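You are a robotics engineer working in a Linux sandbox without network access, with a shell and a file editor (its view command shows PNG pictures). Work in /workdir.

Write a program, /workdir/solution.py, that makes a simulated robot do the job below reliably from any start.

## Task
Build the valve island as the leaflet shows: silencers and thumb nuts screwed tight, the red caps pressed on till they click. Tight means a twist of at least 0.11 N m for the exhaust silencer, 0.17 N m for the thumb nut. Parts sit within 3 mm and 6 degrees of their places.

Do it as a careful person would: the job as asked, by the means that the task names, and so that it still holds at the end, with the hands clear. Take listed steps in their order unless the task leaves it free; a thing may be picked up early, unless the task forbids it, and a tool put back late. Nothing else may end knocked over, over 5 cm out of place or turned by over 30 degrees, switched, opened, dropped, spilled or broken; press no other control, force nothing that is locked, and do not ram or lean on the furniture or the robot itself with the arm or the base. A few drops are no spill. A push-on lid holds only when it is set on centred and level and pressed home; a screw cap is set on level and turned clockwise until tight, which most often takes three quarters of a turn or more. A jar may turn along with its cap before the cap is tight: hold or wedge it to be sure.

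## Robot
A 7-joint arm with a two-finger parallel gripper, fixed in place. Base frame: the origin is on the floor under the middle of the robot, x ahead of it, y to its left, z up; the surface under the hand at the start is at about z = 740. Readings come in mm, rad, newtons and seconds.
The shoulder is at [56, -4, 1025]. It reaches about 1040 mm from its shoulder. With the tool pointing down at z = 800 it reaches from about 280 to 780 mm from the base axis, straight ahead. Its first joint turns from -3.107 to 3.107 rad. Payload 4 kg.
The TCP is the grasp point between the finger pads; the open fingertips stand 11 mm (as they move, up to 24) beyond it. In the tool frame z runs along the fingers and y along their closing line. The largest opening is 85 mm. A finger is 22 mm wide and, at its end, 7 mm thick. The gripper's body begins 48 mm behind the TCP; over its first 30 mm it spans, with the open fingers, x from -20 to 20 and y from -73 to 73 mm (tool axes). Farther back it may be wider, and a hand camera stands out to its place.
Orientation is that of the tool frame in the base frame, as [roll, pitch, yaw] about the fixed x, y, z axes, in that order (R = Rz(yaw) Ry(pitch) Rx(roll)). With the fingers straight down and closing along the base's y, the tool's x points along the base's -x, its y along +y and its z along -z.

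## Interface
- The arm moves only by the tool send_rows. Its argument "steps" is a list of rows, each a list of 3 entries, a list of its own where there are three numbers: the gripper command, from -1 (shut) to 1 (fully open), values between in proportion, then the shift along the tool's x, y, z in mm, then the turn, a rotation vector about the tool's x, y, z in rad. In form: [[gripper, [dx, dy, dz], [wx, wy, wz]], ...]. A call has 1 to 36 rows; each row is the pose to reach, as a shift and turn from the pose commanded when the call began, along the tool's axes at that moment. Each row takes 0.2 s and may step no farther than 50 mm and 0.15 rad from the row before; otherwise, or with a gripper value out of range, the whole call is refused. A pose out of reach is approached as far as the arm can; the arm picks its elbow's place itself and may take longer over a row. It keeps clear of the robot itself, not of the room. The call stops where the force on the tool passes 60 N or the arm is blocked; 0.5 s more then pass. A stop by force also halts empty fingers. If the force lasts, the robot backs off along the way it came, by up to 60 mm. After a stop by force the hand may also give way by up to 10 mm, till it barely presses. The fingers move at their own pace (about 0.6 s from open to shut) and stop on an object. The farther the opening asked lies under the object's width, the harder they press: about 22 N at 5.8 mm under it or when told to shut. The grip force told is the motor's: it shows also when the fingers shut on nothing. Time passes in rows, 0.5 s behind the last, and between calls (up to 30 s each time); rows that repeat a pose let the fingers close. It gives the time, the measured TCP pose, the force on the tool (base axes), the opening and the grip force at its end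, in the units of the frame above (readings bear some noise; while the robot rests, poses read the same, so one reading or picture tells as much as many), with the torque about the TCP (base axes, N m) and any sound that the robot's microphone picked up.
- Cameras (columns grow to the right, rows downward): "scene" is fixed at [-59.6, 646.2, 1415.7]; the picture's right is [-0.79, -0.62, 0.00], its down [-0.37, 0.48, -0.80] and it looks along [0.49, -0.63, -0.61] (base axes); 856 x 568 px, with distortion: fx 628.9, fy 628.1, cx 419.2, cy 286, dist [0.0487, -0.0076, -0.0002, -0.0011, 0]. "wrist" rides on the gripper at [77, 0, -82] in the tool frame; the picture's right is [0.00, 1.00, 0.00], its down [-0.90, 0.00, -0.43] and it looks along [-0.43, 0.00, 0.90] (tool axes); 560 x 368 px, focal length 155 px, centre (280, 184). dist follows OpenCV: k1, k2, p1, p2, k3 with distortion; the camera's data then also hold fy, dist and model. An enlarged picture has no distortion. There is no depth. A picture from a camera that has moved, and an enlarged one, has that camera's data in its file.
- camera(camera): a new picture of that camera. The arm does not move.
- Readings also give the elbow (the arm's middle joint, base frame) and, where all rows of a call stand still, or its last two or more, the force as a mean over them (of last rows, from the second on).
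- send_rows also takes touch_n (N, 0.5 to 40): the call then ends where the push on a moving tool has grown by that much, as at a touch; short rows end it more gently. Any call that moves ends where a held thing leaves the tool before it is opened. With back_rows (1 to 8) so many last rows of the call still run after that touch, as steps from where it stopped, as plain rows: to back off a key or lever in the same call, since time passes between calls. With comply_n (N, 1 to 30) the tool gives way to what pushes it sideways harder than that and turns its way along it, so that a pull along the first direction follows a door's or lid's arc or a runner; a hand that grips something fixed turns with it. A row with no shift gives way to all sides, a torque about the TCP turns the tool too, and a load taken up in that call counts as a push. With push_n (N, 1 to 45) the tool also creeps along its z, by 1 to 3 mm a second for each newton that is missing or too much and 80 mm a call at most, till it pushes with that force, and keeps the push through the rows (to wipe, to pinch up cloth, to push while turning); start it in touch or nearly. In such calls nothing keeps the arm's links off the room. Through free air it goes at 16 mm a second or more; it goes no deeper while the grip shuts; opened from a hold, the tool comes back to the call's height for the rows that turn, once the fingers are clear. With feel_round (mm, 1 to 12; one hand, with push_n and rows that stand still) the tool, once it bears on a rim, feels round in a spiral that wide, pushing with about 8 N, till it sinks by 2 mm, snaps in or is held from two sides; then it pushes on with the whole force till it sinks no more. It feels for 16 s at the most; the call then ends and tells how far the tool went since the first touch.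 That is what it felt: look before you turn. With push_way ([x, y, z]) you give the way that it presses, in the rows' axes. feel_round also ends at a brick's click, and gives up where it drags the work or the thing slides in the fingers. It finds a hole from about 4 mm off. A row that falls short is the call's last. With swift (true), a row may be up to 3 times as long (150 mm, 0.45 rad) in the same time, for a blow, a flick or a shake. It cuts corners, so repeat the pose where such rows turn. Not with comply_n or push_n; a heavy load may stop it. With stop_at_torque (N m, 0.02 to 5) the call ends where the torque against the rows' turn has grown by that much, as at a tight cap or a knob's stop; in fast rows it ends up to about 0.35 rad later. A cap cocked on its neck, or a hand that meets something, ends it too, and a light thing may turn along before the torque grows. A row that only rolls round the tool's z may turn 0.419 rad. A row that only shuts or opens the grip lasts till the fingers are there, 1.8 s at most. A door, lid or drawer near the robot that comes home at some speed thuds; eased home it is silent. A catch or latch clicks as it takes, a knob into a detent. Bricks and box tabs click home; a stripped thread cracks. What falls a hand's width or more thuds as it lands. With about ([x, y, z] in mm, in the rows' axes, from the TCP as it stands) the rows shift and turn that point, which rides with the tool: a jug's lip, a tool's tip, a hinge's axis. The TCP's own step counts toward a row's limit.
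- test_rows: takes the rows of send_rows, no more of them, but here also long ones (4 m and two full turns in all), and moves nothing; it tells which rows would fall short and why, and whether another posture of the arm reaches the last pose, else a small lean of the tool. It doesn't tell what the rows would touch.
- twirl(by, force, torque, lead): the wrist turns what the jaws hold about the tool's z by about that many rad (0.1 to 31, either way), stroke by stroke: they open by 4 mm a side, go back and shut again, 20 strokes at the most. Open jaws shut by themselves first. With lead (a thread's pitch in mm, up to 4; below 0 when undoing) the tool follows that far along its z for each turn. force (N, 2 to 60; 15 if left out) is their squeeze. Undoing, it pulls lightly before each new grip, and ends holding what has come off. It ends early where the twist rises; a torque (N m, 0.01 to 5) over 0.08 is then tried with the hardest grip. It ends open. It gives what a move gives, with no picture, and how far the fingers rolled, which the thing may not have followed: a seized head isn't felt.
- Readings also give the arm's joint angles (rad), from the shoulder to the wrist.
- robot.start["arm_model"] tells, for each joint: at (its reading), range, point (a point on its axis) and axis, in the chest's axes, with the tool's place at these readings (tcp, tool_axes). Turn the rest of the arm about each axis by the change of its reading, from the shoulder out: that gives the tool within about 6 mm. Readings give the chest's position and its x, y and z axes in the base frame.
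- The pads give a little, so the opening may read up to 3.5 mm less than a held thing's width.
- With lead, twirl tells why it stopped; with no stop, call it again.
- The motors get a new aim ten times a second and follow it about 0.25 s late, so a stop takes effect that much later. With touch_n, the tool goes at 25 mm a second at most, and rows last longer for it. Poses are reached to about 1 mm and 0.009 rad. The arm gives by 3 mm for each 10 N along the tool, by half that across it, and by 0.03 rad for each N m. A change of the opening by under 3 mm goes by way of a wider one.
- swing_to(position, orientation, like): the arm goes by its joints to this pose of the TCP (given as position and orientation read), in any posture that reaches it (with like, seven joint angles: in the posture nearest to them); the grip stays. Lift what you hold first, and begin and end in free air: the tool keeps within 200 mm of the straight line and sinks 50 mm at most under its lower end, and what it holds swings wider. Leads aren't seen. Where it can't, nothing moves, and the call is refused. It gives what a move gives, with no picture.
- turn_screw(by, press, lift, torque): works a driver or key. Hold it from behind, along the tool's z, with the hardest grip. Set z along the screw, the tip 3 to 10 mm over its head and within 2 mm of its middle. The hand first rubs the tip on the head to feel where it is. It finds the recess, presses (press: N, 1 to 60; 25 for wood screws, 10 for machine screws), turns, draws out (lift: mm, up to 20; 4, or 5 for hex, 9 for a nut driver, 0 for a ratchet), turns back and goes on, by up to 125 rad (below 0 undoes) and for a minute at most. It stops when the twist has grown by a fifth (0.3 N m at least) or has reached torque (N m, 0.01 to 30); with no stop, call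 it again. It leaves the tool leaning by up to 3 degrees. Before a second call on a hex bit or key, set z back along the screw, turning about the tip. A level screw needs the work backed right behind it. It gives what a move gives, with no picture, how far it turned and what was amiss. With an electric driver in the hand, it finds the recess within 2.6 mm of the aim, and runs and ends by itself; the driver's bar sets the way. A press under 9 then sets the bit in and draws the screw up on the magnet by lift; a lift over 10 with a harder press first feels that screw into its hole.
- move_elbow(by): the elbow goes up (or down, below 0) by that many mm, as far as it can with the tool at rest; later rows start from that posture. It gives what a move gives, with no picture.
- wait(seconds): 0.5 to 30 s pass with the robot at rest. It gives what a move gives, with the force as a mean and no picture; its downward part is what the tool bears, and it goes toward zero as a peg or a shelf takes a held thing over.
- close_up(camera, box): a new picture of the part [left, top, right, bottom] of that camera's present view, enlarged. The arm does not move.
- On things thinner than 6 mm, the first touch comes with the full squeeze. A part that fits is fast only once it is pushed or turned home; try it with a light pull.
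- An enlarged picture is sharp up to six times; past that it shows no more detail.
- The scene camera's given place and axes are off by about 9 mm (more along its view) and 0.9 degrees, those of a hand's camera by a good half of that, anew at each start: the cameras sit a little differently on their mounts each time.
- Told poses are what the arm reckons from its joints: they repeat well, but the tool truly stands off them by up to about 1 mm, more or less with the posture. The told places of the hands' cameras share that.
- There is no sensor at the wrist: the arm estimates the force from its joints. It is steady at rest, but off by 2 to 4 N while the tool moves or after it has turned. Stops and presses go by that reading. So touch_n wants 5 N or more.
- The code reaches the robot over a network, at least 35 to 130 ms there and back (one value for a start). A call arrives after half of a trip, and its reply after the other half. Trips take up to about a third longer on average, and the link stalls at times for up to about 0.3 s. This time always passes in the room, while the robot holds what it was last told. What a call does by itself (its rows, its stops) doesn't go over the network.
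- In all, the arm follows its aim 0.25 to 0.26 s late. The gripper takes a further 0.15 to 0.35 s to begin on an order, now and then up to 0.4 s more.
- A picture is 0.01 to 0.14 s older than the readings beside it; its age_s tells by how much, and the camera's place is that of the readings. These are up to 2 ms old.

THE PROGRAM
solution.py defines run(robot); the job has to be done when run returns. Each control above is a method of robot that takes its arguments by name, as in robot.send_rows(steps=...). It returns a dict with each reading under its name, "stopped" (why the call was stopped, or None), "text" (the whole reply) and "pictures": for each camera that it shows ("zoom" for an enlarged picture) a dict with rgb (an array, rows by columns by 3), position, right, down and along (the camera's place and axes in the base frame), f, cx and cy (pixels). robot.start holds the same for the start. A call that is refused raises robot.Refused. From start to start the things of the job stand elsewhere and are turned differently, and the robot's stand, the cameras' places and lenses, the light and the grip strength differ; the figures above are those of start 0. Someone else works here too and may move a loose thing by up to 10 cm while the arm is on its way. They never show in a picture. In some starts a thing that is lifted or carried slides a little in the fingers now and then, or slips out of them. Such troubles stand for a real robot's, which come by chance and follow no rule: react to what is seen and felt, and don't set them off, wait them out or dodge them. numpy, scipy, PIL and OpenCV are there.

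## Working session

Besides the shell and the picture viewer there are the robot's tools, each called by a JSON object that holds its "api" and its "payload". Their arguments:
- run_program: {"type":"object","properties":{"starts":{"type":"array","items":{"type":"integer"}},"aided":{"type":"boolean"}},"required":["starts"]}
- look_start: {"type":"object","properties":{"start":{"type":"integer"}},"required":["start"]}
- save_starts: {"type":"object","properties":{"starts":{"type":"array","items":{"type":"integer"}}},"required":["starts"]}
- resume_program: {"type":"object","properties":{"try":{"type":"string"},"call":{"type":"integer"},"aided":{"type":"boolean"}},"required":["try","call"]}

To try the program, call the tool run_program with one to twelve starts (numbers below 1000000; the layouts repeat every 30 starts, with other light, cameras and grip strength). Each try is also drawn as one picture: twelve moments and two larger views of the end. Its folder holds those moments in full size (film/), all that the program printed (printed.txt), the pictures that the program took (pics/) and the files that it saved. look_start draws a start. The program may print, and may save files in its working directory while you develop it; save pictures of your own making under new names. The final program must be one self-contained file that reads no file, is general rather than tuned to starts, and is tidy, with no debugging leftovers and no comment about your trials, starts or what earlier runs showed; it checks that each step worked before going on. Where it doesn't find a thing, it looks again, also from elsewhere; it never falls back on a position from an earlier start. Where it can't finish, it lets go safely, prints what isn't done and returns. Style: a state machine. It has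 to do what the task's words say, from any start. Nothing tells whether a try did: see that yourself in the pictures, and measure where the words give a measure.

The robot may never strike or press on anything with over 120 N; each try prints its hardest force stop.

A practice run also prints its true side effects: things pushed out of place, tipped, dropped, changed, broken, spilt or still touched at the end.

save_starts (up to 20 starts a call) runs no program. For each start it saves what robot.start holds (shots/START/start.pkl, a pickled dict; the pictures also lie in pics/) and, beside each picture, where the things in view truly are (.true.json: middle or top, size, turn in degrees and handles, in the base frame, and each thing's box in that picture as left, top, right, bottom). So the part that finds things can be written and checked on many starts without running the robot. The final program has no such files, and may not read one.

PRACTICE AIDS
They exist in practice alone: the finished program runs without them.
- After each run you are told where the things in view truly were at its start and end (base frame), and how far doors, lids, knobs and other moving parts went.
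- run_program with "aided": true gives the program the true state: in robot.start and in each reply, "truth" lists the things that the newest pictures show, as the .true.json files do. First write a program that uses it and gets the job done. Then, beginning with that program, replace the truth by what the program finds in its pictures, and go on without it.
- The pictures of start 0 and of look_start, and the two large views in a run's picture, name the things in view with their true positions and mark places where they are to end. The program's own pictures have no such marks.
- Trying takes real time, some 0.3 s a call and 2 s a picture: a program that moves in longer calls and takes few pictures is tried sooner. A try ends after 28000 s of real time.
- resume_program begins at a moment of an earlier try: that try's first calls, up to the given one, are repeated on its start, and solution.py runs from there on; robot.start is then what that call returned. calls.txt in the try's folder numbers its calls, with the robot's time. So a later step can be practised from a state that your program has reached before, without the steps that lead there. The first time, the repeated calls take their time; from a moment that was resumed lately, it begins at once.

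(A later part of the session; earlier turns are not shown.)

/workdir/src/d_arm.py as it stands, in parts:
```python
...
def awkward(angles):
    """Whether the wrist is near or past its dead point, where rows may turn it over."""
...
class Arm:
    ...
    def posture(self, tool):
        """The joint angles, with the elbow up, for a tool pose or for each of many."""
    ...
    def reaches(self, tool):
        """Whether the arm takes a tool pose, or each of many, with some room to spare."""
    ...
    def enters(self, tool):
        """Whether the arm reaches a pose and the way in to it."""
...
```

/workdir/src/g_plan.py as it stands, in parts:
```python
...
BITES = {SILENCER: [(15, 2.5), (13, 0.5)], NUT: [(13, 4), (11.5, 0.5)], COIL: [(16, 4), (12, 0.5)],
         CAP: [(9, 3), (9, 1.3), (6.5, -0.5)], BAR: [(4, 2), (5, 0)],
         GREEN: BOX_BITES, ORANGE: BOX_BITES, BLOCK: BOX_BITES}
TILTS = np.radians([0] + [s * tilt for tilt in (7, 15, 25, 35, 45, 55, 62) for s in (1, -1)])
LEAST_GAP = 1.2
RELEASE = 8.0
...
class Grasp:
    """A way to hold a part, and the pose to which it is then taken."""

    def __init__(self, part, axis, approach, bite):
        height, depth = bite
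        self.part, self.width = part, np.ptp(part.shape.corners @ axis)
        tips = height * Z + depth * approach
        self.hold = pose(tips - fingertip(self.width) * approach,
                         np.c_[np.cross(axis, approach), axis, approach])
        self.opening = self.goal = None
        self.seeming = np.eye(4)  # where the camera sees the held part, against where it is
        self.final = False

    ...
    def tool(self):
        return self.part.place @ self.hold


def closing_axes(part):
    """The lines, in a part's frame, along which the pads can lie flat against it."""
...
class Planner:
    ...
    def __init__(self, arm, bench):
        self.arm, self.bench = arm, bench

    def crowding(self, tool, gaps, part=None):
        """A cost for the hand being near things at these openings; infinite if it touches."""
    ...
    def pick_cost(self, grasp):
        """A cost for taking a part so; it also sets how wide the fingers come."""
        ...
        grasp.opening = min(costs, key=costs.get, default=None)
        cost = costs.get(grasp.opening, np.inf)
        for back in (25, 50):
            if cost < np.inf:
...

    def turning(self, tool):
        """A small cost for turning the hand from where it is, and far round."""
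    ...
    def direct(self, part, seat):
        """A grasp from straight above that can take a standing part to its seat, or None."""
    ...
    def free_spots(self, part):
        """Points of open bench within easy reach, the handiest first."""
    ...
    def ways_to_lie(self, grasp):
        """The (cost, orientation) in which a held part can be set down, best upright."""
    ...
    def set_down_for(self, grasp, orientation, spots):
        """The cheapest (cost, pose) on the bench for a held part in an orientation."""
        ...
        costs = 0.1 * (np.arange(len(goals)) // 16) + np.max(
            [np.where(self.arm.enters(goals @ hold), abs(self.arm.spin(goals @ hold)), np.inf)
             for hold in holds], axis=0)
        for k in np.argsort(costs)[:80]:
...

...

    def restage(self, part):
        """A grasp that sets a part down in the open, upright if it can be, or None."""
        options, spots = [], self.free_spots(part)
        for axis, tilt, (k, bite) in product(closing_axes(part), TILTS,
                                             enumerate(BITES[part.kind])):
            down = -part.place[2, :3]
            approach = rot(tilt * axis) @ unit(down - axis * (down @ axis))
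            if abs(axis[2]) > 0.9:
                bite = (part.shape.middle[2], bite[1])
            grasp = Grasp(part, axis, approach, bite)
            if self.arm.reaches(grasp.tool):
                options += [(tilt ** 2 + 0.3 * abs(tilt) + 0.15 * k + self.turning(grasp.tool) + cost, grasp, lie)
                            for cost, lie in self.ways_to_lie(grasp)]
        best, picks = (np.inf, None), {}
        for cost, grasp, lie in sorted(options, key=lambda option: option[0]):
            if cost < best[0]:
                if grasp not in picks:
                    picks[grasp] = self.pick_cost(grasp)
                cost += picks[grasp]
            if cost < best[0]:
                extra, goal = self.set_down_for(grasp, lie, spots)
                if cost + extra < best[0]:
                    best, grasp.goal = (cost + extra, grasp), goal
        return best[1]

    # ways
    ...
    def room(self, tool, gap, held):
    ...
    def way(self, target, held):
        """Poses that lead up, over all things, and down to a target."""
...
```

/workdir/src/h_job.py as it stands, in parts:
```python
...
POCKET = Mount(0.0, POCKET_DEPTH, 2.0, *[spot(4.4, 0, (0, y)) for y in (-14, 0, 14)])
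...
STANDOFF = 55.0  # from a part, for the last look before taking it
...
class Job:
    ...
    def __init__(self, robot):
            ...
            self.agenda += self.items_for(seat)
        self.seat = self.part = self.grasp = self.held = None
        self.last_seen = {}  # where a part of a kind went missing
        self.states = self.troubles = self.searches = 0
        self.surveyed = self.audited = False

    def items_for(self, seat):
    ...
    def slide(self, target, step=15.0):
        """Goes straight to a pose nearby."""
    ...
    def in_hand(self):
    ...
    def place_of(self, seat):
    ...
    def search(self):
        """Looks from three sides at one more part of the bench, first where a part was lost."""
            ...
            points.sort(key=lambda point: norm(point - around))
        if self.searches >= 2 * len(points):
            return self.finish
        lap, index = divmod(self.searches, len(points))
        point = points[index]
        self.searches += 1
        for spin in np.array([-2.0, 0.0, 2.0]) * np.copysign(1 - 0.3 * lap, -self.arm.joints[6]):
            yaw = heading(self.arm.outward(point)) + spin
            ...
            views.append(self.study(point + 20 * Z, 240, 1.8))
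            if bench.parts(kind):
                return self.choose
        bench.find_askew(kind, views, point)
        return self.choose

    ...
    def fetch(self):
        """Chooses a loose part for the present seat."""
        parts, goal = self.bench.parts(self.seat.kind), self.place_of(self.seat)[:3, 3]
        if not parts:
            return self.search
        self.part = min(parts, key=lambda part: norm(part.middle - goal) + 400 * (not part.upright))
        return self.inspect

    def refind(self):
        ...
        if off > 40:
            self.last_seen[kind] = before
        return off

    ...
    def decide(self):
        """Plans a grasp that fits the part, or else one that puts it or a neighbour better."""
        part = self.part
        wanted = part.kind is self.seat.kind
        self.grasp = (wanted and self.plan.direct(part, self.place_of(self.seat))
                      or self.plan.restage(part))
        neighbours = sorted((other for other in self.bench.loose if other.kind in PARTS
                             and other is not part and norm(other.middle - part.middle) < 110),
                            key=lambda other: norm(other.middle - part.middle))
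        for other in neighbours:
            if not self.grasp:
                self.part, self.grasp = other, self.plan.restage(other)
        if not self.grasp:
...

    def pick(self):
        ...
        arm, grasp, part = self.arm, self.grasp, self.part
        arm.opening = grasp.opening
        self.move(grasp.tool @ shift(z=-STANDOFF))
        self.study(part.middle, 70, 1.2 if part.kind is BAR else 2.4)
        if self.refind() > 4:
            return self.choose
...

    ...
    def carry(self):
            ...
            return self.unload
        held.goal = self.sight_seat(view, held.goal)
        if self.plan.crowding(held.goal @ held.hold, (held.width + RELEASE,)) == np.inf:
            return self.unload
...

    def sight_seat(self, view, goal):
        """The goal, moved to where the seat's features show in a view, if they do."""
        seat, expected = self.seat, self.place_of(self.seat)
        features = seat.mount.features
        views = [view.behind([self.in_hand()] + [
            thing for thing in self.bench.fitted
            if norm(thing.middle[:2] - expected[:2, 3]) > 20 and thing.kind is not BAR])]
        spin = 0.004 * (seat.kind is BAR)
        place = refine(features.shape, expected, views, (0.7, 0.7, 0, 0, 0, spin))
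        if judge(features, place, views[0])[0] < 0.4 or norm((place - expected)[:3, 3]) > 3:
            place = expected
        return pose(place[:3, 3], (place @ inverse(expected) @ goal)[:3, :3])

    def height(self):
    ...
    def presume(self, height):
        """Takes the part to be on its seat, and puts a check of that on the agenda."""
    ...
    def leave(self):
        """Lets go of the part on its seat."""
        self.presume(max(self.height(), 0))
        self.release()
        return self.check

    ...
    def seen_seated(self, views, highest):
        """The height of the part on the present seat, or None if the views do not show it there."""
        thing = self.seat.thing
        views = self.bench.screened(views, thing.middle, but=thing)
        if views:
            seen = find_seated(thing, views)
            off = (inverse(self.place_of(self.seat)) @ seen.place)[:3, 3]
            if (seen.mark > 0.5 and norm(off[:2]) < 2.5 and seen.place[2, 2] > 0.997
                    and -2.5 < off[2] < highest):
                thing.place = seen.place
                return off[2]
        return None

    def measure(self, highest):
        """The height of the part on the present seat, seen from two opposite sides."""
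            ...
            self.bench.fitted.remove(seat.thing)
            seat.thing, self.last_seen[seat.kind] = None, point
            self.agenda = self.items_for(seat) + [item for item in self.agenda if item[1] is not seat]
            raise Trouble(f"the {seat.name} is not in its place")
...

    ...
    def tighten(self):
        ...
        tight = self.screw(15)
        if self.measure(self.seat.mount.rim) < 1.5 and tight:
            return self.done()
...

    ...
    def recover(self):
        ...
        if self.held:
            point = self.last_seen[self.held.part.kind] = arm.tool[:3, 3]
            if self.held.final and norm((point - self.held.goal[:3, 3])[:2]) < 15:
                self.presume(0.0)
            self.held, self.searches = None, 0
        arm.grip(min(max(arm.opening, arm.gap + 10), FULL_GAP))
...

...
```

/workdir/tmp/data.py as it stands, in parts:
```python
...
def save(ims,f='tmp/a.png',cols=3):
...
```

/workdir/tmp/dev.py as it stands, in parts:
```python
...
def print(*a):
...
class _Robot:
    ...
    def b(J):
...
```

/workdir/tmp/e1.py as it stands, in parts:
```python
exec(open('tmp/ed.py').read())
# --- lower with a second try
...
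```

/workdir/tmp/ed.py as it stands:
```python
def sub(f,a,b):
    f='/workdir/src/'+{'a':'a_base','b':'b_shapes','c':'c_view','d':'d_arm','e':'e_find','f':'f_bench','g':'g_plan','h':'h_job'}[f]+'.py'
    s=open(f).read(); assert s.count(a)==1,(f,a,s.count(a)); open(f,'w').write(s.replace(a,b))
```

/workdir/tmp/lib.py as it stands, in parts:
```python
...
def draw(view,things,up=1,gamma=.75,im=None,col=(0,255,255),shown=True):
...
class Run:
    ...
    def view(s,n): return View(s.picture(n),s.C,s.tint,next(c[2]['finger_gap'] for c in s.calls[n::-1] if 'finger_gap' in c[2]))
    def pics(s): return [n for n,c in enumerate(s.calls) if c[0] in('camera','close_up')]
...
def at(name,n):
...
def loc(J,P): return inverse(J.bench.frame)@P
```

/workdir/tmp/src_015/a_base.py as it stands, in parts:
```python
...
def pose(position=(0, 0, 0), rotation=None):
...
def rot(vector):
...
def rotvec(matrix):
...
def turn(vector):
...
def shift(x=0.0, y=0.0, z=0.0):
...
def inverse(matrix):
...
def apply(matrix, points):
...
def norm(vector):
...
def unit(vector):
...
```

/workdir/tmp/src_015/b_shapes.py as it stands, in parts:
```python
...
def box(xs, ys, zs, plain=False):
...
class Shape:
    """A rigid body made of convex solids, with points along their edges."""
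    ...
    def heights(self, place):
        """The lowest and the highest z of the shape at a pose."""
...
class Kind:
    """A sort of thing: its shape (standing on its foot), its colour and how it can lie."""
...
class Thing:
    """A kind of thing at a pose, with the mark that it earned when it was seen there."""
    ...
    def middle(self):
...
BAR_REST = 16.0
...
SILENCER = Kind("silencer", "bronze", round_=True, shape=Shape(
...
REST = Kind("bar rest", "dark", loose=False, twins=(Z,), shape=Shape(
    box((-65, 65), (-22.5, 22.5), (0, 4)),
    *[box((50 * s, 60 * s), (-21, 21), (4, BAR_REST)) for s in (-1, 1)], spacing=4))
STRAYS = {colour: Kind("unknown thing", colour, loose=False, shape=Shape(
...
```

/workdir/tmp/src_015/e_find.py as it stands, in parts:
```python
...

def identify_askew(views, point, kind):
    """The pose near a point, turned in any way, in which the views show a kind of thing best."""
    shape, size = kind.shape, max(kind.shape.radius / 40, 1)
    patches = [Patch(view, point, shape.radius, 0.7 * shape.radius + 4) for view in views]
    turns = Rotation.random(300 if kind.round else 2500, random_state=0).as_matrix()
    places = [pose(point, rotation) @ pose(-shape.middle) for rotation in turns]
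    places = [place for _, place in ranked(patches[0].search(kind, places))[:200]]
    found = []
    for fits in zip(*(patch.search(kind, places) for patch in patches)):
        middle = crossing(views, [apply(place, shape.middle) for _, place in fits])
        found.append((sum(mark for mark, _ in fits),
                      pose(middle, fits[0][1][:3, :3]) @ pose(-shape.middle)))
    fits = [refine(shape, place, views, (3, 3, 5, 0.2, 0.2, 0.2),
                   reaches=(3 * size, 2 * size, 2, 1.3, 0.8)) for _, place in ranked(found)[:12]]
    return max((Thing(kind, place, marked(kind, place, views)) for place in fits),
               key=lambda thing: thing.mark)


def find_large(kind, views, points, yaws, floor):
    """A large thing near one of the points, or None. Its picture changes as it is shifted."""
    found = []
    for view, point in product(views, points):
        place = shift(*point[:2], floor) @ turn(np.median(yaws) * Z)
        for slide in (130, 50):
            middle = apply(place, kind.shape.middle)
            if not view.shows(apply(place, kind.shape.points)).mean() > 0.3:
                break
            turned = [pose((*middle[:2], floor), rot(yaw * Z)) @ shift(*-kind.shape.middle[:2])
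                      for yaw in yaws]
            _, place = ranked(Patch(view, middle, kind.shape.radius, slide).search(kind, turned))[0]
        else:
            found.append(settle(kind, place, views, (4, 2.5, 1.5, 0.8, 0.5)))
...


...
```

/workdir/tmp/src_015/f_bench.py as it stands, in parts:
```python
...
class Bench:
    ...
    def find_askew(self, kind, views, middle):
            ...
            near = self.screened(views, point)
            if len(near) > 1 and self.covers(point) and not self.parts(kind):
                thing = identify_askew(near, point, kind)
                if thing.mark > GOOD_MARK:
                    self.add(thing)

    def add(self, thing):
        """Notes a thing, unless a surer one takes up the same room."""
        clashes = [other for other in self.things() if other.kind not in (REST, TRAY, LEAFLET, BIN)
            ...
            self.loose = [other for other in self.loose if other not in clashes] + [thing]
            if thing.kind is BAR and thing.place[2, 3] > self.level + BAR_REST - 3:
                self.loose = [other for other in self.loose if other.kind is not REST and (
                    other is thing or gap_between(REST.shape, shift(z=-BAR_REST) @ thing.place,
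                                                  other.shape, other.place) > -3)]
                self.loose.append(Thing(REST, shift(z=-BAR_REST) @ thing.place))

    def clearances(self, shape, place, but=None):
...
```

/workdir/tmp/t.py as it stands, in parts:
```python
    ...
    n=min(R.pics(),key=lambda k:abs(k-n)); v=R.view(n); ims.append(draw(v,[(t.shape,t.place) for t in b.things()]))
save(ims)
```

View /workdir/tmp/a.png

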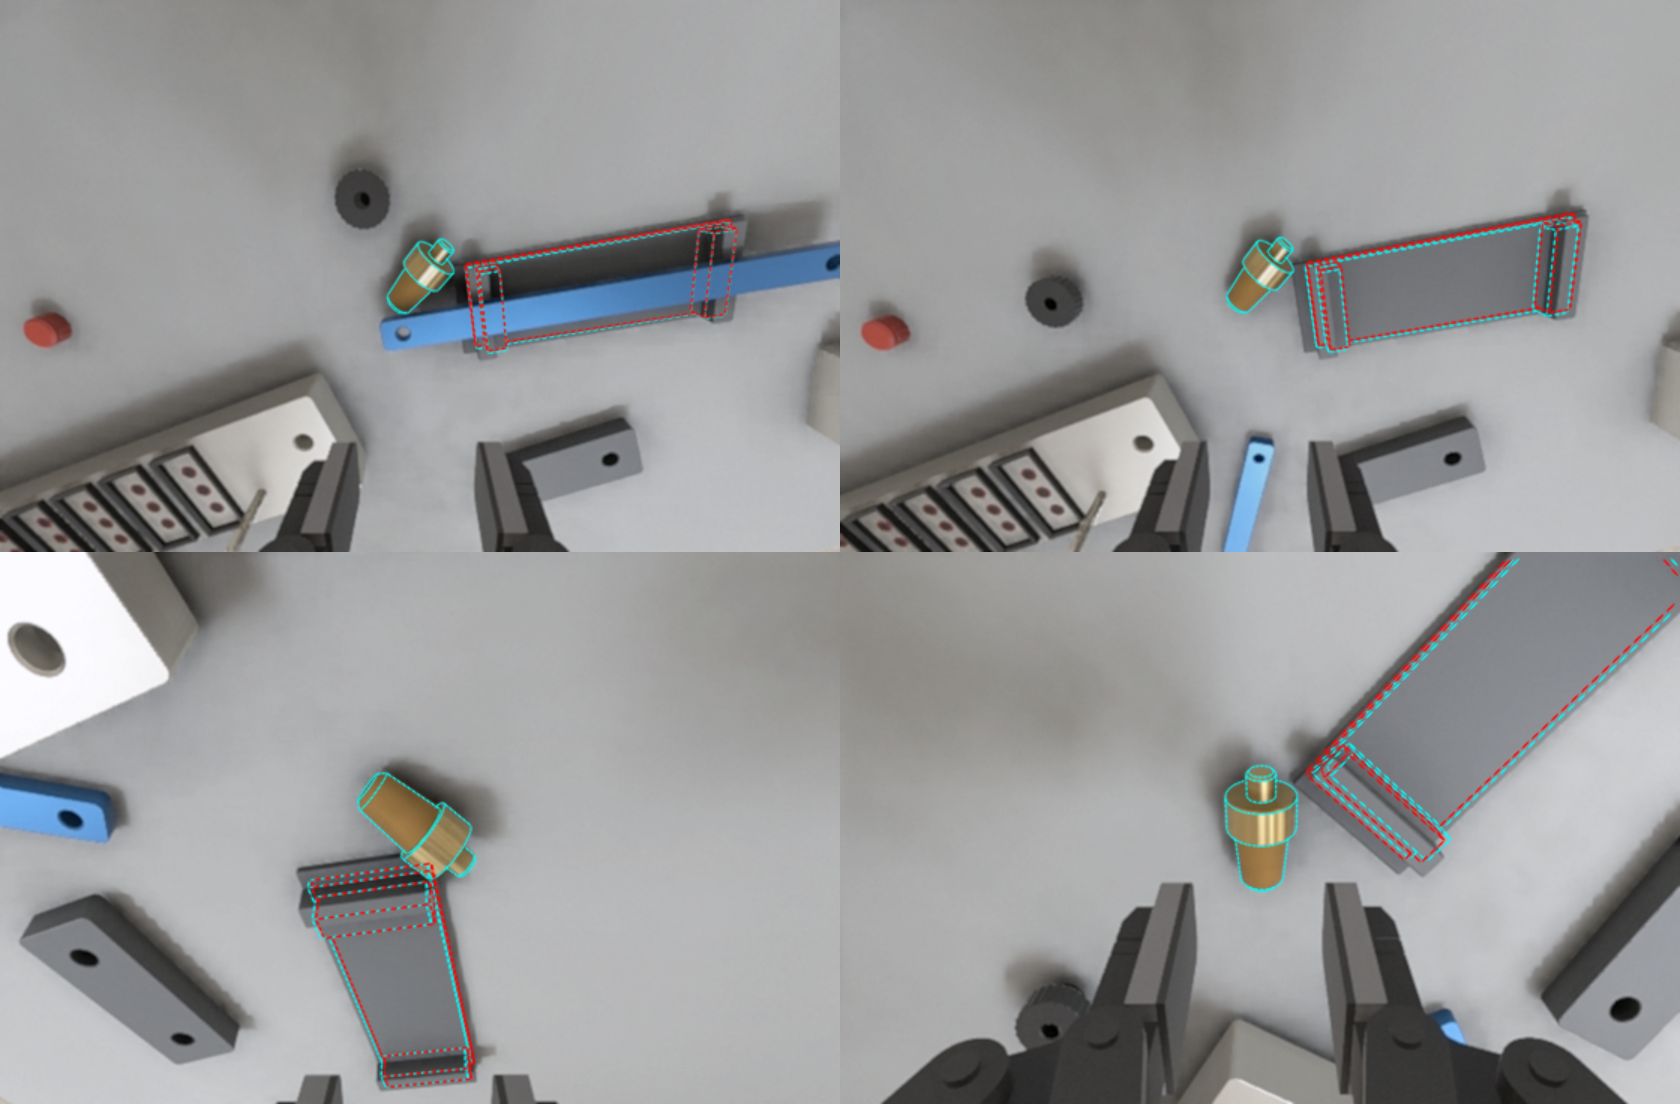

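```bash
cd /workdir; cat > tmp/t6.py <<'E'
exec(open('tmp/lib.py').read())
R,J=at('015_start16',122)
rest=J.bench.parts(REST)[0]; ims=[]
def mk(L,W,t,a,b,w): return Kind('r','dark',loose=False,twins=(Z,),shape=Shape(box((-L,L),(-W,W),(0,t)),*[box((a*s,b*s),(-w,w),(t,16)) for s in(-1,1)],spacing=4))
V=[R.view(n) for n in (87,121,123,127)]
def sc(p):
    k=mk(*p); pl=refine(k.shape,rest.place,V[1:],(3,3,0,0,0,.05)); k.colour=None
    return np.mean([judge(k,pl,v)[0] for v in V[1:]]),pl
p=[70,25,4,50,60,25]
for it in range(2):
  for i in range(6):
    c=[(sc(p[:i]+[p[i]+d]+p[i+1:])[0],d) for d in(-2,-1,0,1,2)]; p[i]+=max(c)[1]
  print(p,max(c))
k=mk(*p); pl=sc(p)[1]; print(np.round(inverse(rest.place)@pl,2)[:2])
for v in V: ims.append(cv2.resize(draw(v,[(k.shape,pl)]),(700,460)))
save(ims,cols=2)
E
python3 tmp/t6.py
```

```text
[72, 26, 3, 52, 62, 26] (np.float64(0.45051619554837385), 1)
[70, 26, 3, 53, 62, 24] (np.float64(0.6493896310079343), -2)
[[ 1.   -0.    0.    2.37]
 [ 0.    1.    0.   -1.19]]
```

View /workdir/tmp/a.png

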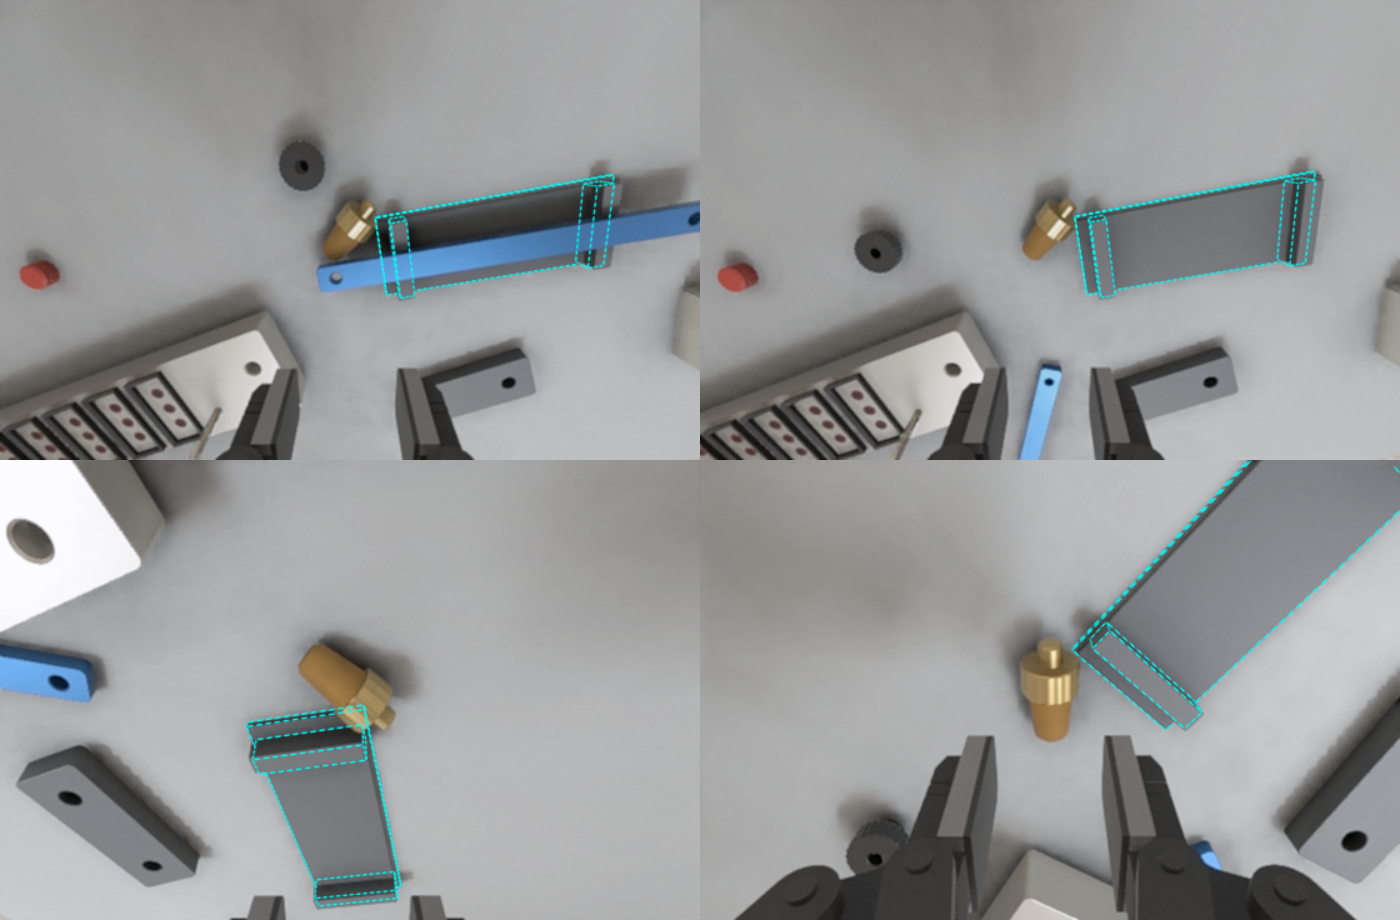

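```bash
cd /workdir; sed -i 's/p=\[70,25,4,50,60,25\]/p=[72,25,3,55,65,25]/; s/(3,3,0,0,0,.05)/(1,1,0,0,0,.01)/' tmp/t6.py; python3 tmp/t6.py
```

```text
[71, 26, 3, 55, 65, 26] (np.float64(0.6989172135539151), 1)
[71, 26, 5, 55, 65, 26] (np.float64(0.7453562019447731), 0)
[[ 1.   -0.    0.    0.78]
 [ 0.    1.    0.   -1.78]]
```

```bash
cd /workdir; cat > tmp/p1.py <<'E'
exec(open('tmp/ed.py').read())
sub('b','''    box((-65, 65), (-22.5, 22.5), (0, 4)),
    *[box((50 * s, 60 * s), (-21, 21), (4, BAR_REST)) for s in (-1, 1)], spacing=4))''','''    box((-72, 72), (-27, 27), (0, 4)),
    *[box((55 * s, 65 * s), (-27, 27), (4, BAR_REST)) for s in (-1, 1)], spacing=4))''')
sub('f','''            if thing.kind is BAR and thing.place[2, 3] > self.level + BAR_REST - 3:
                self.loose = [other for other in self.loose if other.kind is not REST and (
                    other is thing or gap_between(REST.shape, shift(z=-BAR_REST) @ thing.place,
                                                  other.shape, other.place) > -3)]
                self.loose.append(Thing(REST, shift(z=-BAR_REST) @ thing.place))
''','''            if thing.kind is BAR and abs(thing.place[2, 3] - self.level - BAR_REST) < 3:
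                self.add_rest(Thing(REST, shift(z=-BAR_REST) @ thing.place))

    def add_rest(self, rest):
        """Notes the rest under the bar, unless it is known to be elsewhere."""
        if all(norm(known.middle - rest.middle) < 8 for known in self.parts(REST)):
            self.loose = [rest] + [
                other for other in self.loose if other.kind is BAR or other.kind is not REST
                and gap_between(rest.shape, rest.place, other.shape, other.place) > -4]

    def intruders(self):
        """The loose parts that lie on the manifold or rise over it close by."""
        return [thing for thing in self.loose if thing.kind in PARTS
                and thing.shape.heights(thing.place)[1] > self.frame[2, 3]
                and gap_between(thing.shape, thing.place, MANIFOLD.shape, self.frame) < 20
                + 60 * (thing.middle[2] > self.frame[2, 3] + 10)]
''')
# grasps
sub('g','''    """A way to hold a part, and the pose to which it is then taken."""

    def __init__(self, part, axis, approach, bite):
        height, depth = bite
        self.part, self.width = part, np.ptp(part.shape.corners @ axis)
        tips = height * Z + depth * approach
        self.hold = pose(tips - fingertip(self.width) * approach,
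                         np.c_[np.cross(axis, approach), axis, approach])
''','''    """A way to hold a part, and the pose to which it is then taken.

    The pads may come aside from its middle, or at a cant that their squeeze takes out."""

    def __init__(self, part, axis, approach, bite, aside=0.0, cant=0.0):
        height, depth = bite
        self.part, self.width = part, np.ptp(part.shape.corners @ axis)
        tips = pose(height * Z + depth * approach, np.c_[np.cross(axis, approach), axis, approach])
        back = shift(aside, 0, -fingertip(self.width))
        self.hold, self.take = tips @ back, tips @ turn(cant * X) @ back
''')
sub('g','return self.part.place @ self.hold\n','return self.part.place @ self.take\n')
sub('g','''LEAST_GAP = 1.2''','''# The (aside, cant) of grasps: plain ones first, then those for a part in a corner or far away.
STYLES = [[(0, 0)], [(5, 0), (-5, 0), (0, 0.15), (0, -0.15)], [(8, 0), (-8, 0), (0, 0.3), (0, -0.3)]]
LEAST_GAP = 1.2''')
sub('g','''        self.arm, self.bench = arm, bench
''','''        self.arm, self.bench = arm, bench
        self.tried = []  # tool poses of earlier picks, which are not readily taken again
''')
sub('g','''        cost = costs.get(grasp.opening, np.inf)
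''','''        cost = costs.get(grasp.opening, np.inf) + 0.5 * sum(
            norm((tool - other)[:3, 3]) < 3 and norm(rotvec(inverse(tool) @ other)) < 0.1
            for other in self.tried)
''')
sub('g','''        options, spots = [], self.free_spots(part)
        for axis, tilt, (k, bite) in product(closing_axes(part), TILTS,
                                             enumerate(BITES[part.kind])):
            down = -part.place[2, :3]
            approach = rot(tilt * axis) @ unit(down - axis * (down @ axis))
            if abs(axis[2]) > 0.9:
                bite = (part.shape.middle[2], bite[1])
            grasp = Grasp(part, axis, approach, bite)
            if self.arm.reaches(grasp.tool):
                options += [(tilt ** 2 + 0.3 * abs(tilt) + 0.15 * k + self.turning(grasp.tool) + cost, grasp, lie)
                            for cost, lie in self.ways_to_lie(grasp)]
        best, picks = (np.inf, None), {}
        for cost, grasp, lie in sorted(options, key=lambda option: option[0]):
            if cost < best[0]:
                if grasp not in picks:
                    picks[grasp] = self.pick_cost(grasp)
                cost += picks[grasp]
            if cost < best[0]:
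                extra, goal = self.set_down_for(grasp, lie, spots)
                if cost + extra < best[0]:
                    best, grasp.goal = (cost + extra, grasp), goal
        return best[1]
''','''        spots = self.free_spots(part)
        for styles in STYLES:
            options = [(cost + extra, grasp, lie) for cost, grasp in self.grasps(part, styles)
                       for extra, lie in self.ways_to_lie(grasp)]
            best, picks = (np.inf, None), {}
            for cost, grasp, lie in sorted(options, key=lambda option: option[0]):
                if cost < best[0]:
                    if grasp not in picks:
                        picks[grasp] = self.pick_cost(grasp)
                    cost += picks[grasp]
                if cost < best[0]:
                    extra, goal = self.set_down_for(grasp, lie, spots)
                    if cost + extra < best[0]:
                        best, grasp.goal = (cost + extra, grasp), goal
            if best[1]:
                return best[1]
        return None
''')
sub('g','''    def restage(self, part):''','''    def grasps(self, part, styles):
        """The (cost, grasp) of all the grasps of a part that are within reach."""
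        down = -part.place[2, :3]
        for axis, tilt, (k, bite), style in product(closing_axes(part), TILTS,
                                                    enumerate(BITES[part.kind]), styles):
            approach = rot(tilt * axis) @ unit(down - axis * (down @ axis))
            if abs(axis[2]) > 0.9:
                bite = (part.shape.middle[2], bite[1])
            grasp = Grasp(part, axis, approach, bite, *style)
            if self.arm.reaches(grasp.tool):
                yield tilt ** 2 + 0.3 * abs(tilt) + 0.15 * k + self.turning(grasp.tool), grasp

    def restage(self, part):''')
sub('g','''            [np.where(self.arm.enters(goals @ hold), abs(self.arm.spin(goals @ hold)), np.inf)
             for hold in holds], axis=0)''','''            [np.where(self.arm.enters(tools), abs(self.arm.spin(tools)), np.inf)
             + awkward(self.arm.posture(tools)) for tools in (goals @ hold for hold in holds)], axis=0)''')
# job
sub('h','''        self.last_seen = {}  # where a part of a kind went missing
        self.states = self.troubles = self.searches = 0
''','''        self.last_seen = {}  # where a part of a kind went missing
        self.searches = dict.fromkeys(PARTS, 0)
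        self.states = self.troubles = 0
''')
sub('h','''        self.states = self.troubles = self.searches = 0
        return self.choose
''','''        self.states = self.troubles = 0
        return self.choose

    def lose(self, kind, point):
        """Notes where a part went missing; the search for it begins there."""
        self.last_seen[kind], self.searches[kind] = point, 0

    def missing(self):
        """Whether fewer loose parts of the present kind are known than are still needed."""
        kind = self.seat.kind
        return len(self.bench.parts(kind)) < sum(seat.kind is kind and not seat.thing
                                                 for seat in self.seats)
''')
sub('h','''        if self.searches >= 2 * len(points):
            return self.finish
        lap, index = divmod(self.searches, len(points))
        point = points[index]
        self.searches += 1
''','''        if self.searches[kind] >= 2 * len(points):
            return self.finish
        lap, index = divmod(self.searches[kind], len(points))
        point, known = points[index], len(bench.parts(kind))
        self.searches[kind] += 1
''')
sub('h','''            if bench.parts(kind):
                return self.choose
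''','''            if len(bench.parts(kind)) > known:
                return self.choose
''')
sub('h','''        """Chooses a loose part for the present seat."""
        parts, goal = self.bench.parts(self.seat.kind), self.place_of(self.seat)[:3, 3]
        if not parts:
            return self.search
        self.part = min(parts, key=lambda part: norm(part.middle - goal) + 400 * (not part.upright))
''','''        """Chooses a loose part for the present seat. A lost one may be in the way, so it is sought."""
        kind, goal = self.seat.kind, self.place_of(self.seat)[:3, 3]
        parts, intruders = self.bench.parts(kind), self.bench.intruders()
        if not parts or kind in self.last_seen and self.missing() and self.searches[kind] < 3:
            return self.search
        self.part = min(parts, key=lambda part: (
            part not in intruders, norm(part.middle - goal) + 400 * (not part.upright)))
''')
sub('h','''            self.last_seen[kind] = before
''','''            self.lose(kind, before)
''')
sub('h','''        """Plans a grasp that fits the part, or else one that puts it or a neighbour better."""
        part = self.part
        wanted = part.kind is self.seat.kind
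        self.grasp = (wanted and self.plan.direct(part, self.place_of(self.seat))
                      or self.plan.restage(part))
        neighbours = sorted((other for other in self.bench.loose if other.kind in PARTS
                             and other is not part and norm(other.middle - part.middle) < 110),
                            key=lambda other: norm(other.middle - part.middle))
        for other in neighbours:
            if not self.grasp:
''','''        """Plans a grasp that fits the part, or else one that moves it or what is in its way."""
        part = self.part
        self.grasp = part.kind is self.seat.kind and self.plan.direct(part, self.place_of(self.seat))
        near = sorted((other for other in self.bench.loose
                       if other.kind in PARTS and norm(other.middle - part.middle) < 110),
                      key=lambda other: norm(other.middle - part.middle))
        for other in dict.fromkeys(self.bench.intruders() + near):
            if not self.grasp:
''')
sub('h','''        arm.opening = grasp.opening
        self.slide(grasp.tool @ shift(z=-STANDOFF + 8))
''','''        arm.opening = grasp.opening
        self.plan.tried.append(grasp.tool)
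        self.slide(grasp.tool @ shift(z=-STANDOFF + 8))
''')
sub('h','''    def sight_seat(self, view, goal):
        """The goal, moved to where the seat's features show in a view, if they do."""
        seat, expected = self.seat, self.place_of(self.seat)
        features = seat.mount.features
        views = [view.behind([self.in_hand()] + [
            thing for thing in self.bench.fitted
            if norm(thing.middle[:2] - expected[:2, 3]) > 20 and thing.kind is not BAR])]
        spin = 0.004 * (seat.kind is BAR)
        place = refine(features.shape, expected, views, (0.7, 0.7, 0, 0, 0, spin))
        if judge(features, place, views[0])[0] < 0.4 or norm((place - expected)[:3, 3]) > 3:
            place = expected
        return pose(place[:3, 3], (place @ inverse(expected) @ goal)[:3, :3])
''','''    def sight_seat(self, view):
        """The mark of the present seat's features in a view, and their pose."""
        seat, expected = self.seat, self.place_of(self.seat)
        features = seat.mount.features
        view = view.behind(thing for thing in self.bench.fitted if thing.kind is not BAR
                           and norm(thing.middle[:2] - expected[:2, 3]) > 20)
        spin = 0.004 * (seat.kind is BAR)
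        place = refine(features.shape, expected, [view], (0.7, 0.7, 0, 0, 0, spin))
        mark = judge(features, place, view)[0] * (norm((place - expected)[:3, 3]) < 3)
        return mark, place if mark > 0.4 else expected
''')
sub('h','''        held.goal = self.sight_seat(view, held.goal)
''','''        _, place = self.sight_seat(view.behind([self.in_hand()]))
        held.goal = pose(place[:3, 3], (place @ inverse(self.place_of(self.seat)) @ held.goal)[:3, :3])
''')
sub('h','''        self.presume(max(self.height(), 0))
''','''        self.presume(max(self.height(), 0) if self.seat.mount.pitch else 0.0)
''')
sub('h','''        thing = self.seat.thing
        views = self.bench.screened(views, thing.middle, but=thing)
        if views:
            seen = find_seated(thing, views)
            off = (inverse(self.place_of(self.seat)) @ seen.place)[:3, 3]
            if (seen.mark > 0.5 and norm(off[:2]) < 2.5 and seen.place[2, 2] > 0.997
                    and -2.5 < off[2] < highest):
                thing.place = seen.place
                return off[2]
        return None
''','''        thing, mount = self.seat.thing, self.seat.mount
        bare = mount is POCKET and any(self.sight_seat(view)[0] > 0.8 for view in views)
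        views = self.bench.screened(views, thing.middle, but=thing)
        if views and not bare:
            seen = find_seated(thing, views)
            off = (inverse(self.place_of(self.seat)) @ seen.place)[:3, 3]
            if (seen.mark > 0.5 and norm(off[:2]) < 2.5 and seen.place[2, 2] > 0.997
                    and -2.5 < off[2] < highest):
                thing.place = seen.place if mount.pitch else thing.place
                return off[2]
        return None
''')
sub('h','''            seat.thing, self.last_seen[seat.kind] = None, point
''','''            seat.thing = None
            self.lose(seat.kind, point)
''')
sub('h','if self.measure(self.seat.mount.rim) < 1.5 and tight:','if self.measure(self.seat.mount.rim) < (2.5 if self.seat.kind is SILENCER else 1.5) and tight:')
sub('h','''            point = self.last_seen[self.held.part.kind] = arm.tool[:3, 3]
''','''            point = arm.tool[:3, 3]
            self.lose(self.held.part.kind, point)
''')
sub('h','self.held, self.searches = None, 0','self.held = None')
sub('f','''            if len(near) > 1 and self.covers(point) and not self.parts(kind):
                thing = identify_askew(near, point, kind)
                if thing.mark > GOOD_MARK:
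                    self.add(thing)
''','''            if len(near) > 1 and self.covers(point):
                for thing in identify_askew(near, point, kind):
                    if thing.mark > GOOD_MARK and self.add(thing):
                        return
''')
sub('f','''        """Notes a thing, unless a surer one takes up the same room."""''','''        """Notes a thing, unless a surer one takes up the same room; True if it did."""''')
sub('f','''                self.add_rest(Thing(REST, shift(z=-BAR_REST) @ thing.place))
''','''                self.add_rest(Thing(REST, shift(z=-BAR_REST) @ thing.place))
        return thing in self.loose
''')
E
python3 tmp/p1.py; grep -n ASKEW runs/015*/trace.txt | cut -c1-150
```

```text
runs/015_start1/trace.txt:246:  ASKEW [21.0, -0.0, 19.0] 3 green valve(L) 0.78 [34.0, -3.0, 18.0] up -0.05
runs/015_start11/trace.txt:346:  ASKEW [225.0, -3.0, 15.0] 2 blanking block(L) 0.47 [290.0, -90.0, -45.0] up 0.33
runs/015_start11/trace.txt:347:  ASKEW [225.0, -51.0, 71.0] 2 blanking block(L) 0.15 [164.0, -42.0, 78.0] up 0.89
runs/015_start11/trace.txt:348:  ASKEW [213.0, -91.0, 67.0] 2 blanking block(L) 0.25 [152.0, -28.0, 84.0] up 0.14
runs/015_start11/trace.txt:357:  ASKEW [220.0, -94.0, 63.0] 2 blanking block(L) 0.19 [153.0, -59.0, 83.0] up 0.89
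runs/015_start11/trace.txt:358:  ASKEW [200.0, -78.0, 75.0] 2 blanking block(L) 0.31 [132.0, -54.0, 89.0] up 0.31
runs/015_start11/trace.txt:359:  ASKEW [188.0, -118.0, 35.0] 2 blanking block(L) 0.19 [168.0, -47.0, 79.0] up 0.17
runs/015_start11/trace.txt:369:  ASKEW [230.0, 8.0, 11.0] 2 blanking block(L) 0.30 [217.0, -31.0, 33.0] up 0.36
runs/015_start11/trace.txt:370:  ASKEW [210.0, 24.0, 35.0] 2 blanking block(L) 0.39 [246.0, -57.0, -10.0] up 0.94
runs/015_start11/trace.txt:371:  ASKEW [122.0, -16.0, -5.0] 3 blanking block(L) 0.34 [134.0, -10.0, 7.0] up 0.11
runs/015_start11/trace.txt:379:  ASKEW [222.0, -190.0, -25.0] 2 blanking block(L) 0.20 [284.0, -247.0, -45.0] up 0.88
runs/015_start11/trace.txt:380:  ASKEW [202.0, -178.0, -1.0] 3 blanking block(L) 0.11 [210.0, -199.0, 47.0] up 0.90
runs/015_start11/trace.txt:381:  ASKEW [190.0, -198.0, -25.0] 3 blanking block(L) 0.12 [161.0, -215.0, -2.0] up 0.83
runs/015_start11/trace.txt:391:  ASKEW [-148.0, -130.0, 15.0] 2 blanking block(L) 0.25 [-199.0, -91.0, 2.0] up 0.81
runs/015_start11/trace.txt:392:  ASKEW [-132.0, -110.0, 35.0] 3 blanking block(L) 0.15 [-169.0, -48.0, 45.0] up 0.66
runs/015_start11/trace.txt:393:  ASKEW [40.0, -102.0, 23.0] 2 blanking block(L) 0.14 [46.0, -90.0, 47.0] up 0.10
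runs/015_start15/trace.txt:244:  ASKEW [27.0, 0.0, 15.0] 3 green valve(L) 0.90 [26.0, -13.0, 33.0] up -1.00
runs/015_start15/trace.txt:245:  ASKEW [24.0, -25.0, 31.0] 3 green valve(L) 0.63 [26.0, -7.0, 10.0] up -0.15
runs/015_start15/trace.txt:246:  ASKEW [15.0, -17.0, -25.0] 3 green valve(L) 0.64 [27.0, -7.0, 11.0] up -0.16
runs/015_start15/trace.txt:256:  ASKEW [28.0, -20.0, 23.0] 3 green valve(L) 0.88 [26.0, -13.0, 33.0] up -1.00
runs/015_start15/trace.txt:257:  ASKEW [25.0, 6.0, 15.0] 3 green valve(L) 0.88 [26.0, -13.0, 33.0] up -1.00
runs/015_start15/trace.txt:258:  ASKEW [14.0, -11.0, -25.0] 3 green valve(L) 0.58 [27.0, -8.0, 9.0] up -0.12
runs/015_start15/trace.txt:268:  ASKEW [26.0, -0.0, 15.0] 3 green valve(L) 0.58 [25.0, -12.0, 39.0] up -0.99
runs/015_start15/trace.txt:269:  ASKEW [23.0, -26.0, 3.0] 3 green valve(L) 0.37 [22.0, -35.0, 1.0] up 0.23
runs/015_start15/trace.txt:270:  ASKEW [6.0, -9.0, -17.0] 3 green valve(L) 0.79 [26.0, -13.0, 32.0] up -1.00
runs/015_start15/trace.txt:280:  ASKEW [29.0, -15.0, 15.0] 2 green valve(L) 0.63 [10.0, -10.0, 18.0] up 0.44
runs/015_start15/trace.txt:291:  ASKEW [26.0, -0.0, 15.0] 3 green valve(L) 0.85 [26.0, -13.0, 33.0] up -1.00
runs/015_start15/trace.txt:292:  ASKEW [23.0, -26.0, 3.0] 3 green valve(L) 0.35 [13.0, -39.0, -12.0] up 0.63
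runs/015_start15/trace.txt:293:  ASKEW [6.0, -9.0, -17.0] 3 green valve(L) 0.51 [22.0, -14.0, 27.0] up -1.00
runs/015_start17/trace.txt:373:  ASKEW [20.0, -25.0, 35.0] 3 clamp bar(L) 0.41 [56.0, -21.0, 28.0] up 0.46
runs/015_start17/trace.txt:374:  ASKEW [-8.0, -25.0, 35.0] 3 clamp bar(L) 0.40 [17.0, -21.0, 18.0] up 0.36
runs/015_start17/trace.txt:375:  ASKEW [48.0, -25.0, 35.0] 3 clamp bar(L) 0.35 [7.0, -31.0, 23.0] up 0.58
runs/015_start17/trace.txt:392:  ASKEW [52.0, -24.0, 27.0] 3 clamp bar(L) 0.50 [16.0, -19.0, 28.0] up 0.16
runs/015_start17/trace.txt:393:  ASKEW [95.0, -27.0, 31.0] 3 clamp bar 0.43 [13.0, -18.0, 16.0] up 1.00
runs/015_start17/trace.txt:394:  ASKEW [120.0, -24.0, 27.0] 3 clamp bar(L) 0.21 [88.0, -43.0, 40.0] up 0.57
runs/015_start17/trace.txt:413:  ASKEW [-66.0, -21.0, 31.0] 3 clamp bar(L) 0.15 [-19.0, 39.0, 3.0] up 0.59
runs/015_start17/trace.txt:414:  ASKEW [-6.0, -30.0, 43.0] 3 clamp bar(L) 0.15 [27.0, 75.0, -17.0] up 0.58
runs/015_start17/trace.txt:415:  ASKEW [-91.0, -24.0, 35.0] 3 clamp bar(L) 0.27 [-9.0, 39.0, -4.0] up 0.61
runs/015_start8/trace.txt:135:  ASKEW [-98.0, 25.0, 19.0] 3 silencer 0.81 [-97.0, 23.0, -0.0] up 1.00
runs/015_start8/trace.txt:377:  ASKEW [-39.0, -6.0, 15.0] 3 green valve(L) 0.79 [-53.0, -5.0, 14.0] up 0.09
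runs/015_start8/trace.txt:389:  ASKEW [-39.0, -3.0, 19.0] 3 green valve(L) 0.85 [-54.0, -5.0, 14.0] up 0.02
runs/015_start8/trace.txt:461:  ASKEW [43.0, -0.0, 15.0] 3 green valve(L) 0.85 [41.0, -12.0, 33.0] up -1.00
runs/015_start8/trace.txt:462:  ASKEW [35.0, -25.0, 27.0] 3 green valve(L) 0.45 [25.0, -7.0, 21.0] up 0.20
runs/015_start8/trace.txt:463:  ASKEW [49.0, -23.0, -25.0] 3 green valve(L) 0.57 [42.0, -6.0, 11.0] up -0.16
runs/015_start8/trace.txt:473:  ASKEW [42.0, -6.0, 15.0] 3 green valve(L) 0.86 [41.0, -12.0, 33.0] up -1.00
runs/015_start8/trace.txt:474:  ASKEW [39.0, -31.0, 23.0] 3 green valve(L) 0.86 [41.0, -12.0, 33.0] up -1.00
runs/015_start8/trace.txt:475:  ASKEW [25.0, -17.0, -25.0] 3 green valve(L) 0.86 [41.0, -12.0, 33.0] up -1.00
runs/015_start8/trace.txt:485:  ASKEW [43.0, -1.0, 11.0] 3 green valve(L) 0.43 [43.0, -11.0, 40.0] up -0.99
runs/015_start8/trace.txt:486:  ASKEW [35.0, -26.0, -5.0] 2 green valve(L) 0.85 [41.0, -12.0, 33.0] up -1.00
runs/015_start8/trace.txt:487:  ASKEW [46.0, -20.0, 51.0] 2 green valve(L) 0.45 [48.0, -13.0, 9.0] up 0.56
runs/015_start8/trace.txt:497:  ASKEW [80.0, -9.0, -13.0] 2 green valve(L) 0.45 [26.0, -22.0, 3.0] up 0.25
runs/015_start8/trace.txt:498:  ASKEW [54.0, -11.0, 7.0] 2 green valve(L) 0.53 [53.0, -31.0, 11.0] up 0.38
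runs/015_start8/trace.txt:499:  ASKEW [32.0, -17.0, 31.0] 2 green valve(L) 0.56 [57.0, -19.0, -16.0] up 0.67
runs/015_start8/trace.txt:509:  ASKEW [38.0, -21.0, 19.0] 3 green valve(L) 0.47 [37.0, -3.0, 15.0] up -0.29
runs/015_start8/trace.txt:510:  ASKEW [38.0, 2.0, -9.0] 2 green valve(L) 0.28 [-23.0, -15.0, 42.0] up -0.91
runs/015_start8/trace.txt:511:  ASKEW [46.0, -41.0, 51.0] 3 green valve(L) 0.40 [46.0, -12.0, -1.0] up 0.41
```

```bash
cd /workdir; cat > tmp/p1.py <<'E'
exec(open('tmp/ed.py').read())
s=open('src/e_find.py').read(); a=s.index('def identify_askew'); b=s.index('def find_large')
open('src/e_find.py','w').write(s[:a]+'''def identify_askew(views, point, kind):
    """Things of a kind near a point, turned in any way, as the views show them; the best first."""
    def matched(places):
        for fits in zip(*(patch.search(kind, places) for patch in patches)):
            middle = crossing(views, [apply(place, shape.middle) for _, place in fits])
            yield (sum(mark for mark, _ in fits),
                   pose(middle, fits[0][1][:3, :3]) @ pose(-shape.middle))

    def turned(place, centre, vectors):
        return [place @ pose(centre) @ turn(vector) @ pose(-centre) for vector in vectors]

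    def fitted(places):
        places = [refine(shape, place, views, (3, 3, 5, 0.2, 0.2, 0.2),
                         reaches=(3 * size, 2 * size, 2, 1.3, 0.8)) for place in places]
        return [(marked(kind, place, views), place) for place in places]

    shape, size, chance = kind.shape, max(kind.shape.radius / 40, 1), np.random.default_rng(0)
    patches = [Patch(view, point, shape.radius, 0.7 * shape.radius + 4) for view in views]
    places = turned(pose(point - shape.middle), shape.middle,
                    Rotation.random(300 if kind.round else 2500, random_state=0).as_rotvec())
    found = ranked(matched([place for _, place in ranked(patches[0].search(kind, places))[:200]]))
    for spread in (0.15, 0.08, 0.04) if kind is BAR else ():
        found = ranked(found + list(matched([
            other for _, place in found[:10]
            for other in turned(place, shape.middle, chance.normal(0, spread, (20, 3)) * (4, 1, 1))])))
    found = ranked(fitted([place for _, place in found[:12]]))
    found += fitted(turned(found[0][1], shape.solids[0].corners.mean(axis=0), np.pi * np.eye(3)))
    return [Thing(kind, place, mark) for mark, place in ranked(found)]


'''+s[b:])
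E
python3 tmp/p1.py; cat > tmp/t7.py <<'E'
exec(open('tmp/lib.py').read())
import re,sys
name=sys.argv[1]; n=0; groups={}
for l in open('runs/'+name+'/trace.txt'):
    m=re.match(r'   #(\d+)',l)
    if m: n=int(m[1])
    m=re.match(r'  ASKEW (\[.*?\])',l)
    if m: groups.setdefault(n,eval(m[1]))
_ia=identify_askew
def identify_askew(v,p,k):
    o=_ia(v,p,k); print('   ',np.round(apply(inverse(J.bench.frame),p)),[(round(float(t.mark),2),np.round(loc(J,t.place)[:3,3]).tolist(),round(float(t.place[2,2]),2)) for t in o[:2]]); return o
ims=[]
for n,p in list(groups.items())[int(sys.argv[2]):int(sys.argv[3])]:
    R,J=at(name,n-1); V=[R.view(k) for k in [k for k in R.pics() if k<=n][-3:]]; t=time.time(); b=J.bench; old=list(b.loose)
    b.find_askew(J.seat.kind,V,b.at(p[0],p[1])); new=[x for x in b.loose if x not in old]
    print(n,J.seat.name,'%.0fs'%(time.time()-t),[(round(float(t.mark),2),np.round(loc(J,t.place)[:3,3]).tolist(),round(float(t.place[2,2]),2)) for t in new])
    ims+=[draw(v,[(x.shape,x.place) for x in new]) for v in V]
save(ims)
E
(python3 tmp/t7.py 015_start15 0 3; python3 tmp/t7.py 015_start8 3 5) > tmp/o1.txt 2>&1 & sleep 1; sed 's/save(ims)/save(ims,"tmp\/b.png")/' tmp/t7.py > tmp/t7b.py; python3 tmp/t7b.py 015_start17 0 2; wait; cat tmp/o1.txt
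```

```text
    [ 17. -25.  35.] [(0.52, [7.0, -23.0, 37.0], 0.47), (0.52, [7.0, -23.0, 37.0], 0.47)]
    [ 45. -25.  35.] [(0.31, [113.0, -5.0, -60.0], 0.22), (0.31, [107.0, -20.0, -52.0], 0.16)]
    [-11. -25.  35.] [(0.54, [17.0, -29.0, 16.0], 0.15), (0.52, [17.0, -29.0, 16.0], 0.1)]
221 clamp bar on the studs 75s []
    [ 55. -24.  27.] [(0.22, [54.0, 9.0, -4.0], 0.54), (0.22, [54.0, 9.0, -4.0], 0.54)]
    [ 97. -27.  31.] [(0.77, [16.0, -22.0, 29.0], 0.59), (0.77, [16.0, -22.0, 29.0], 0.59)]
    [-47. -24.  31.] [(0.27, [-106.0, 24.0, -39.0], 0.4), (0.27, [-107.0, 24.0, -38.0], 0.39)]
234 clamp bar on the studs 26s []
    [27. -3. 15.] [(0.9, [26.0, -13.0, 33.0], -1.0), (0.9, [26.0, -13.0, 33.0], -1.0)]
165 green valve in pocket 4 17s [(0.84, [26.0, -13.0, 5.0], 1.0)]
    [ 25. -26.  23.] [(0.88, [26.0, -13.0, 33.0], -1.0), (0.88, [26.0, -13.0, 33.0], -1.0)]
173 green valve in pocket 4 13s [(0.88, [26.0, -13.0, 5.0], 1.0)]
    [26.  3. 19.] [(0.85, [26.0, -13.0, 33.0], -1.0), (0.85, [26.0, -13.0, 33.0], -1.0)]
181 green valve in pocket 4 19s [(0.84, [26.0, -13.0, 5.0], 1.0)]
    [46. -0. 15.] [(0.85, [41.0, -12.0, 33.0], -1.0), (0.85, [41.0, -12.0, 33.0], -1.0)]
297 green valve in pocket 4 12s [(0.79, [41.0, -12.0, 5.0], 1.0)]
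    [42. -3. 15.] [(0.86, [41.0, -12.0, 33.0], -1.0), (0.86, [41.0, -12.0, 33.0], -1.0)]
305 green valve in pocket 4 19s [(0.86, [41.0, -12.0, 5.0], 1.0)]
```

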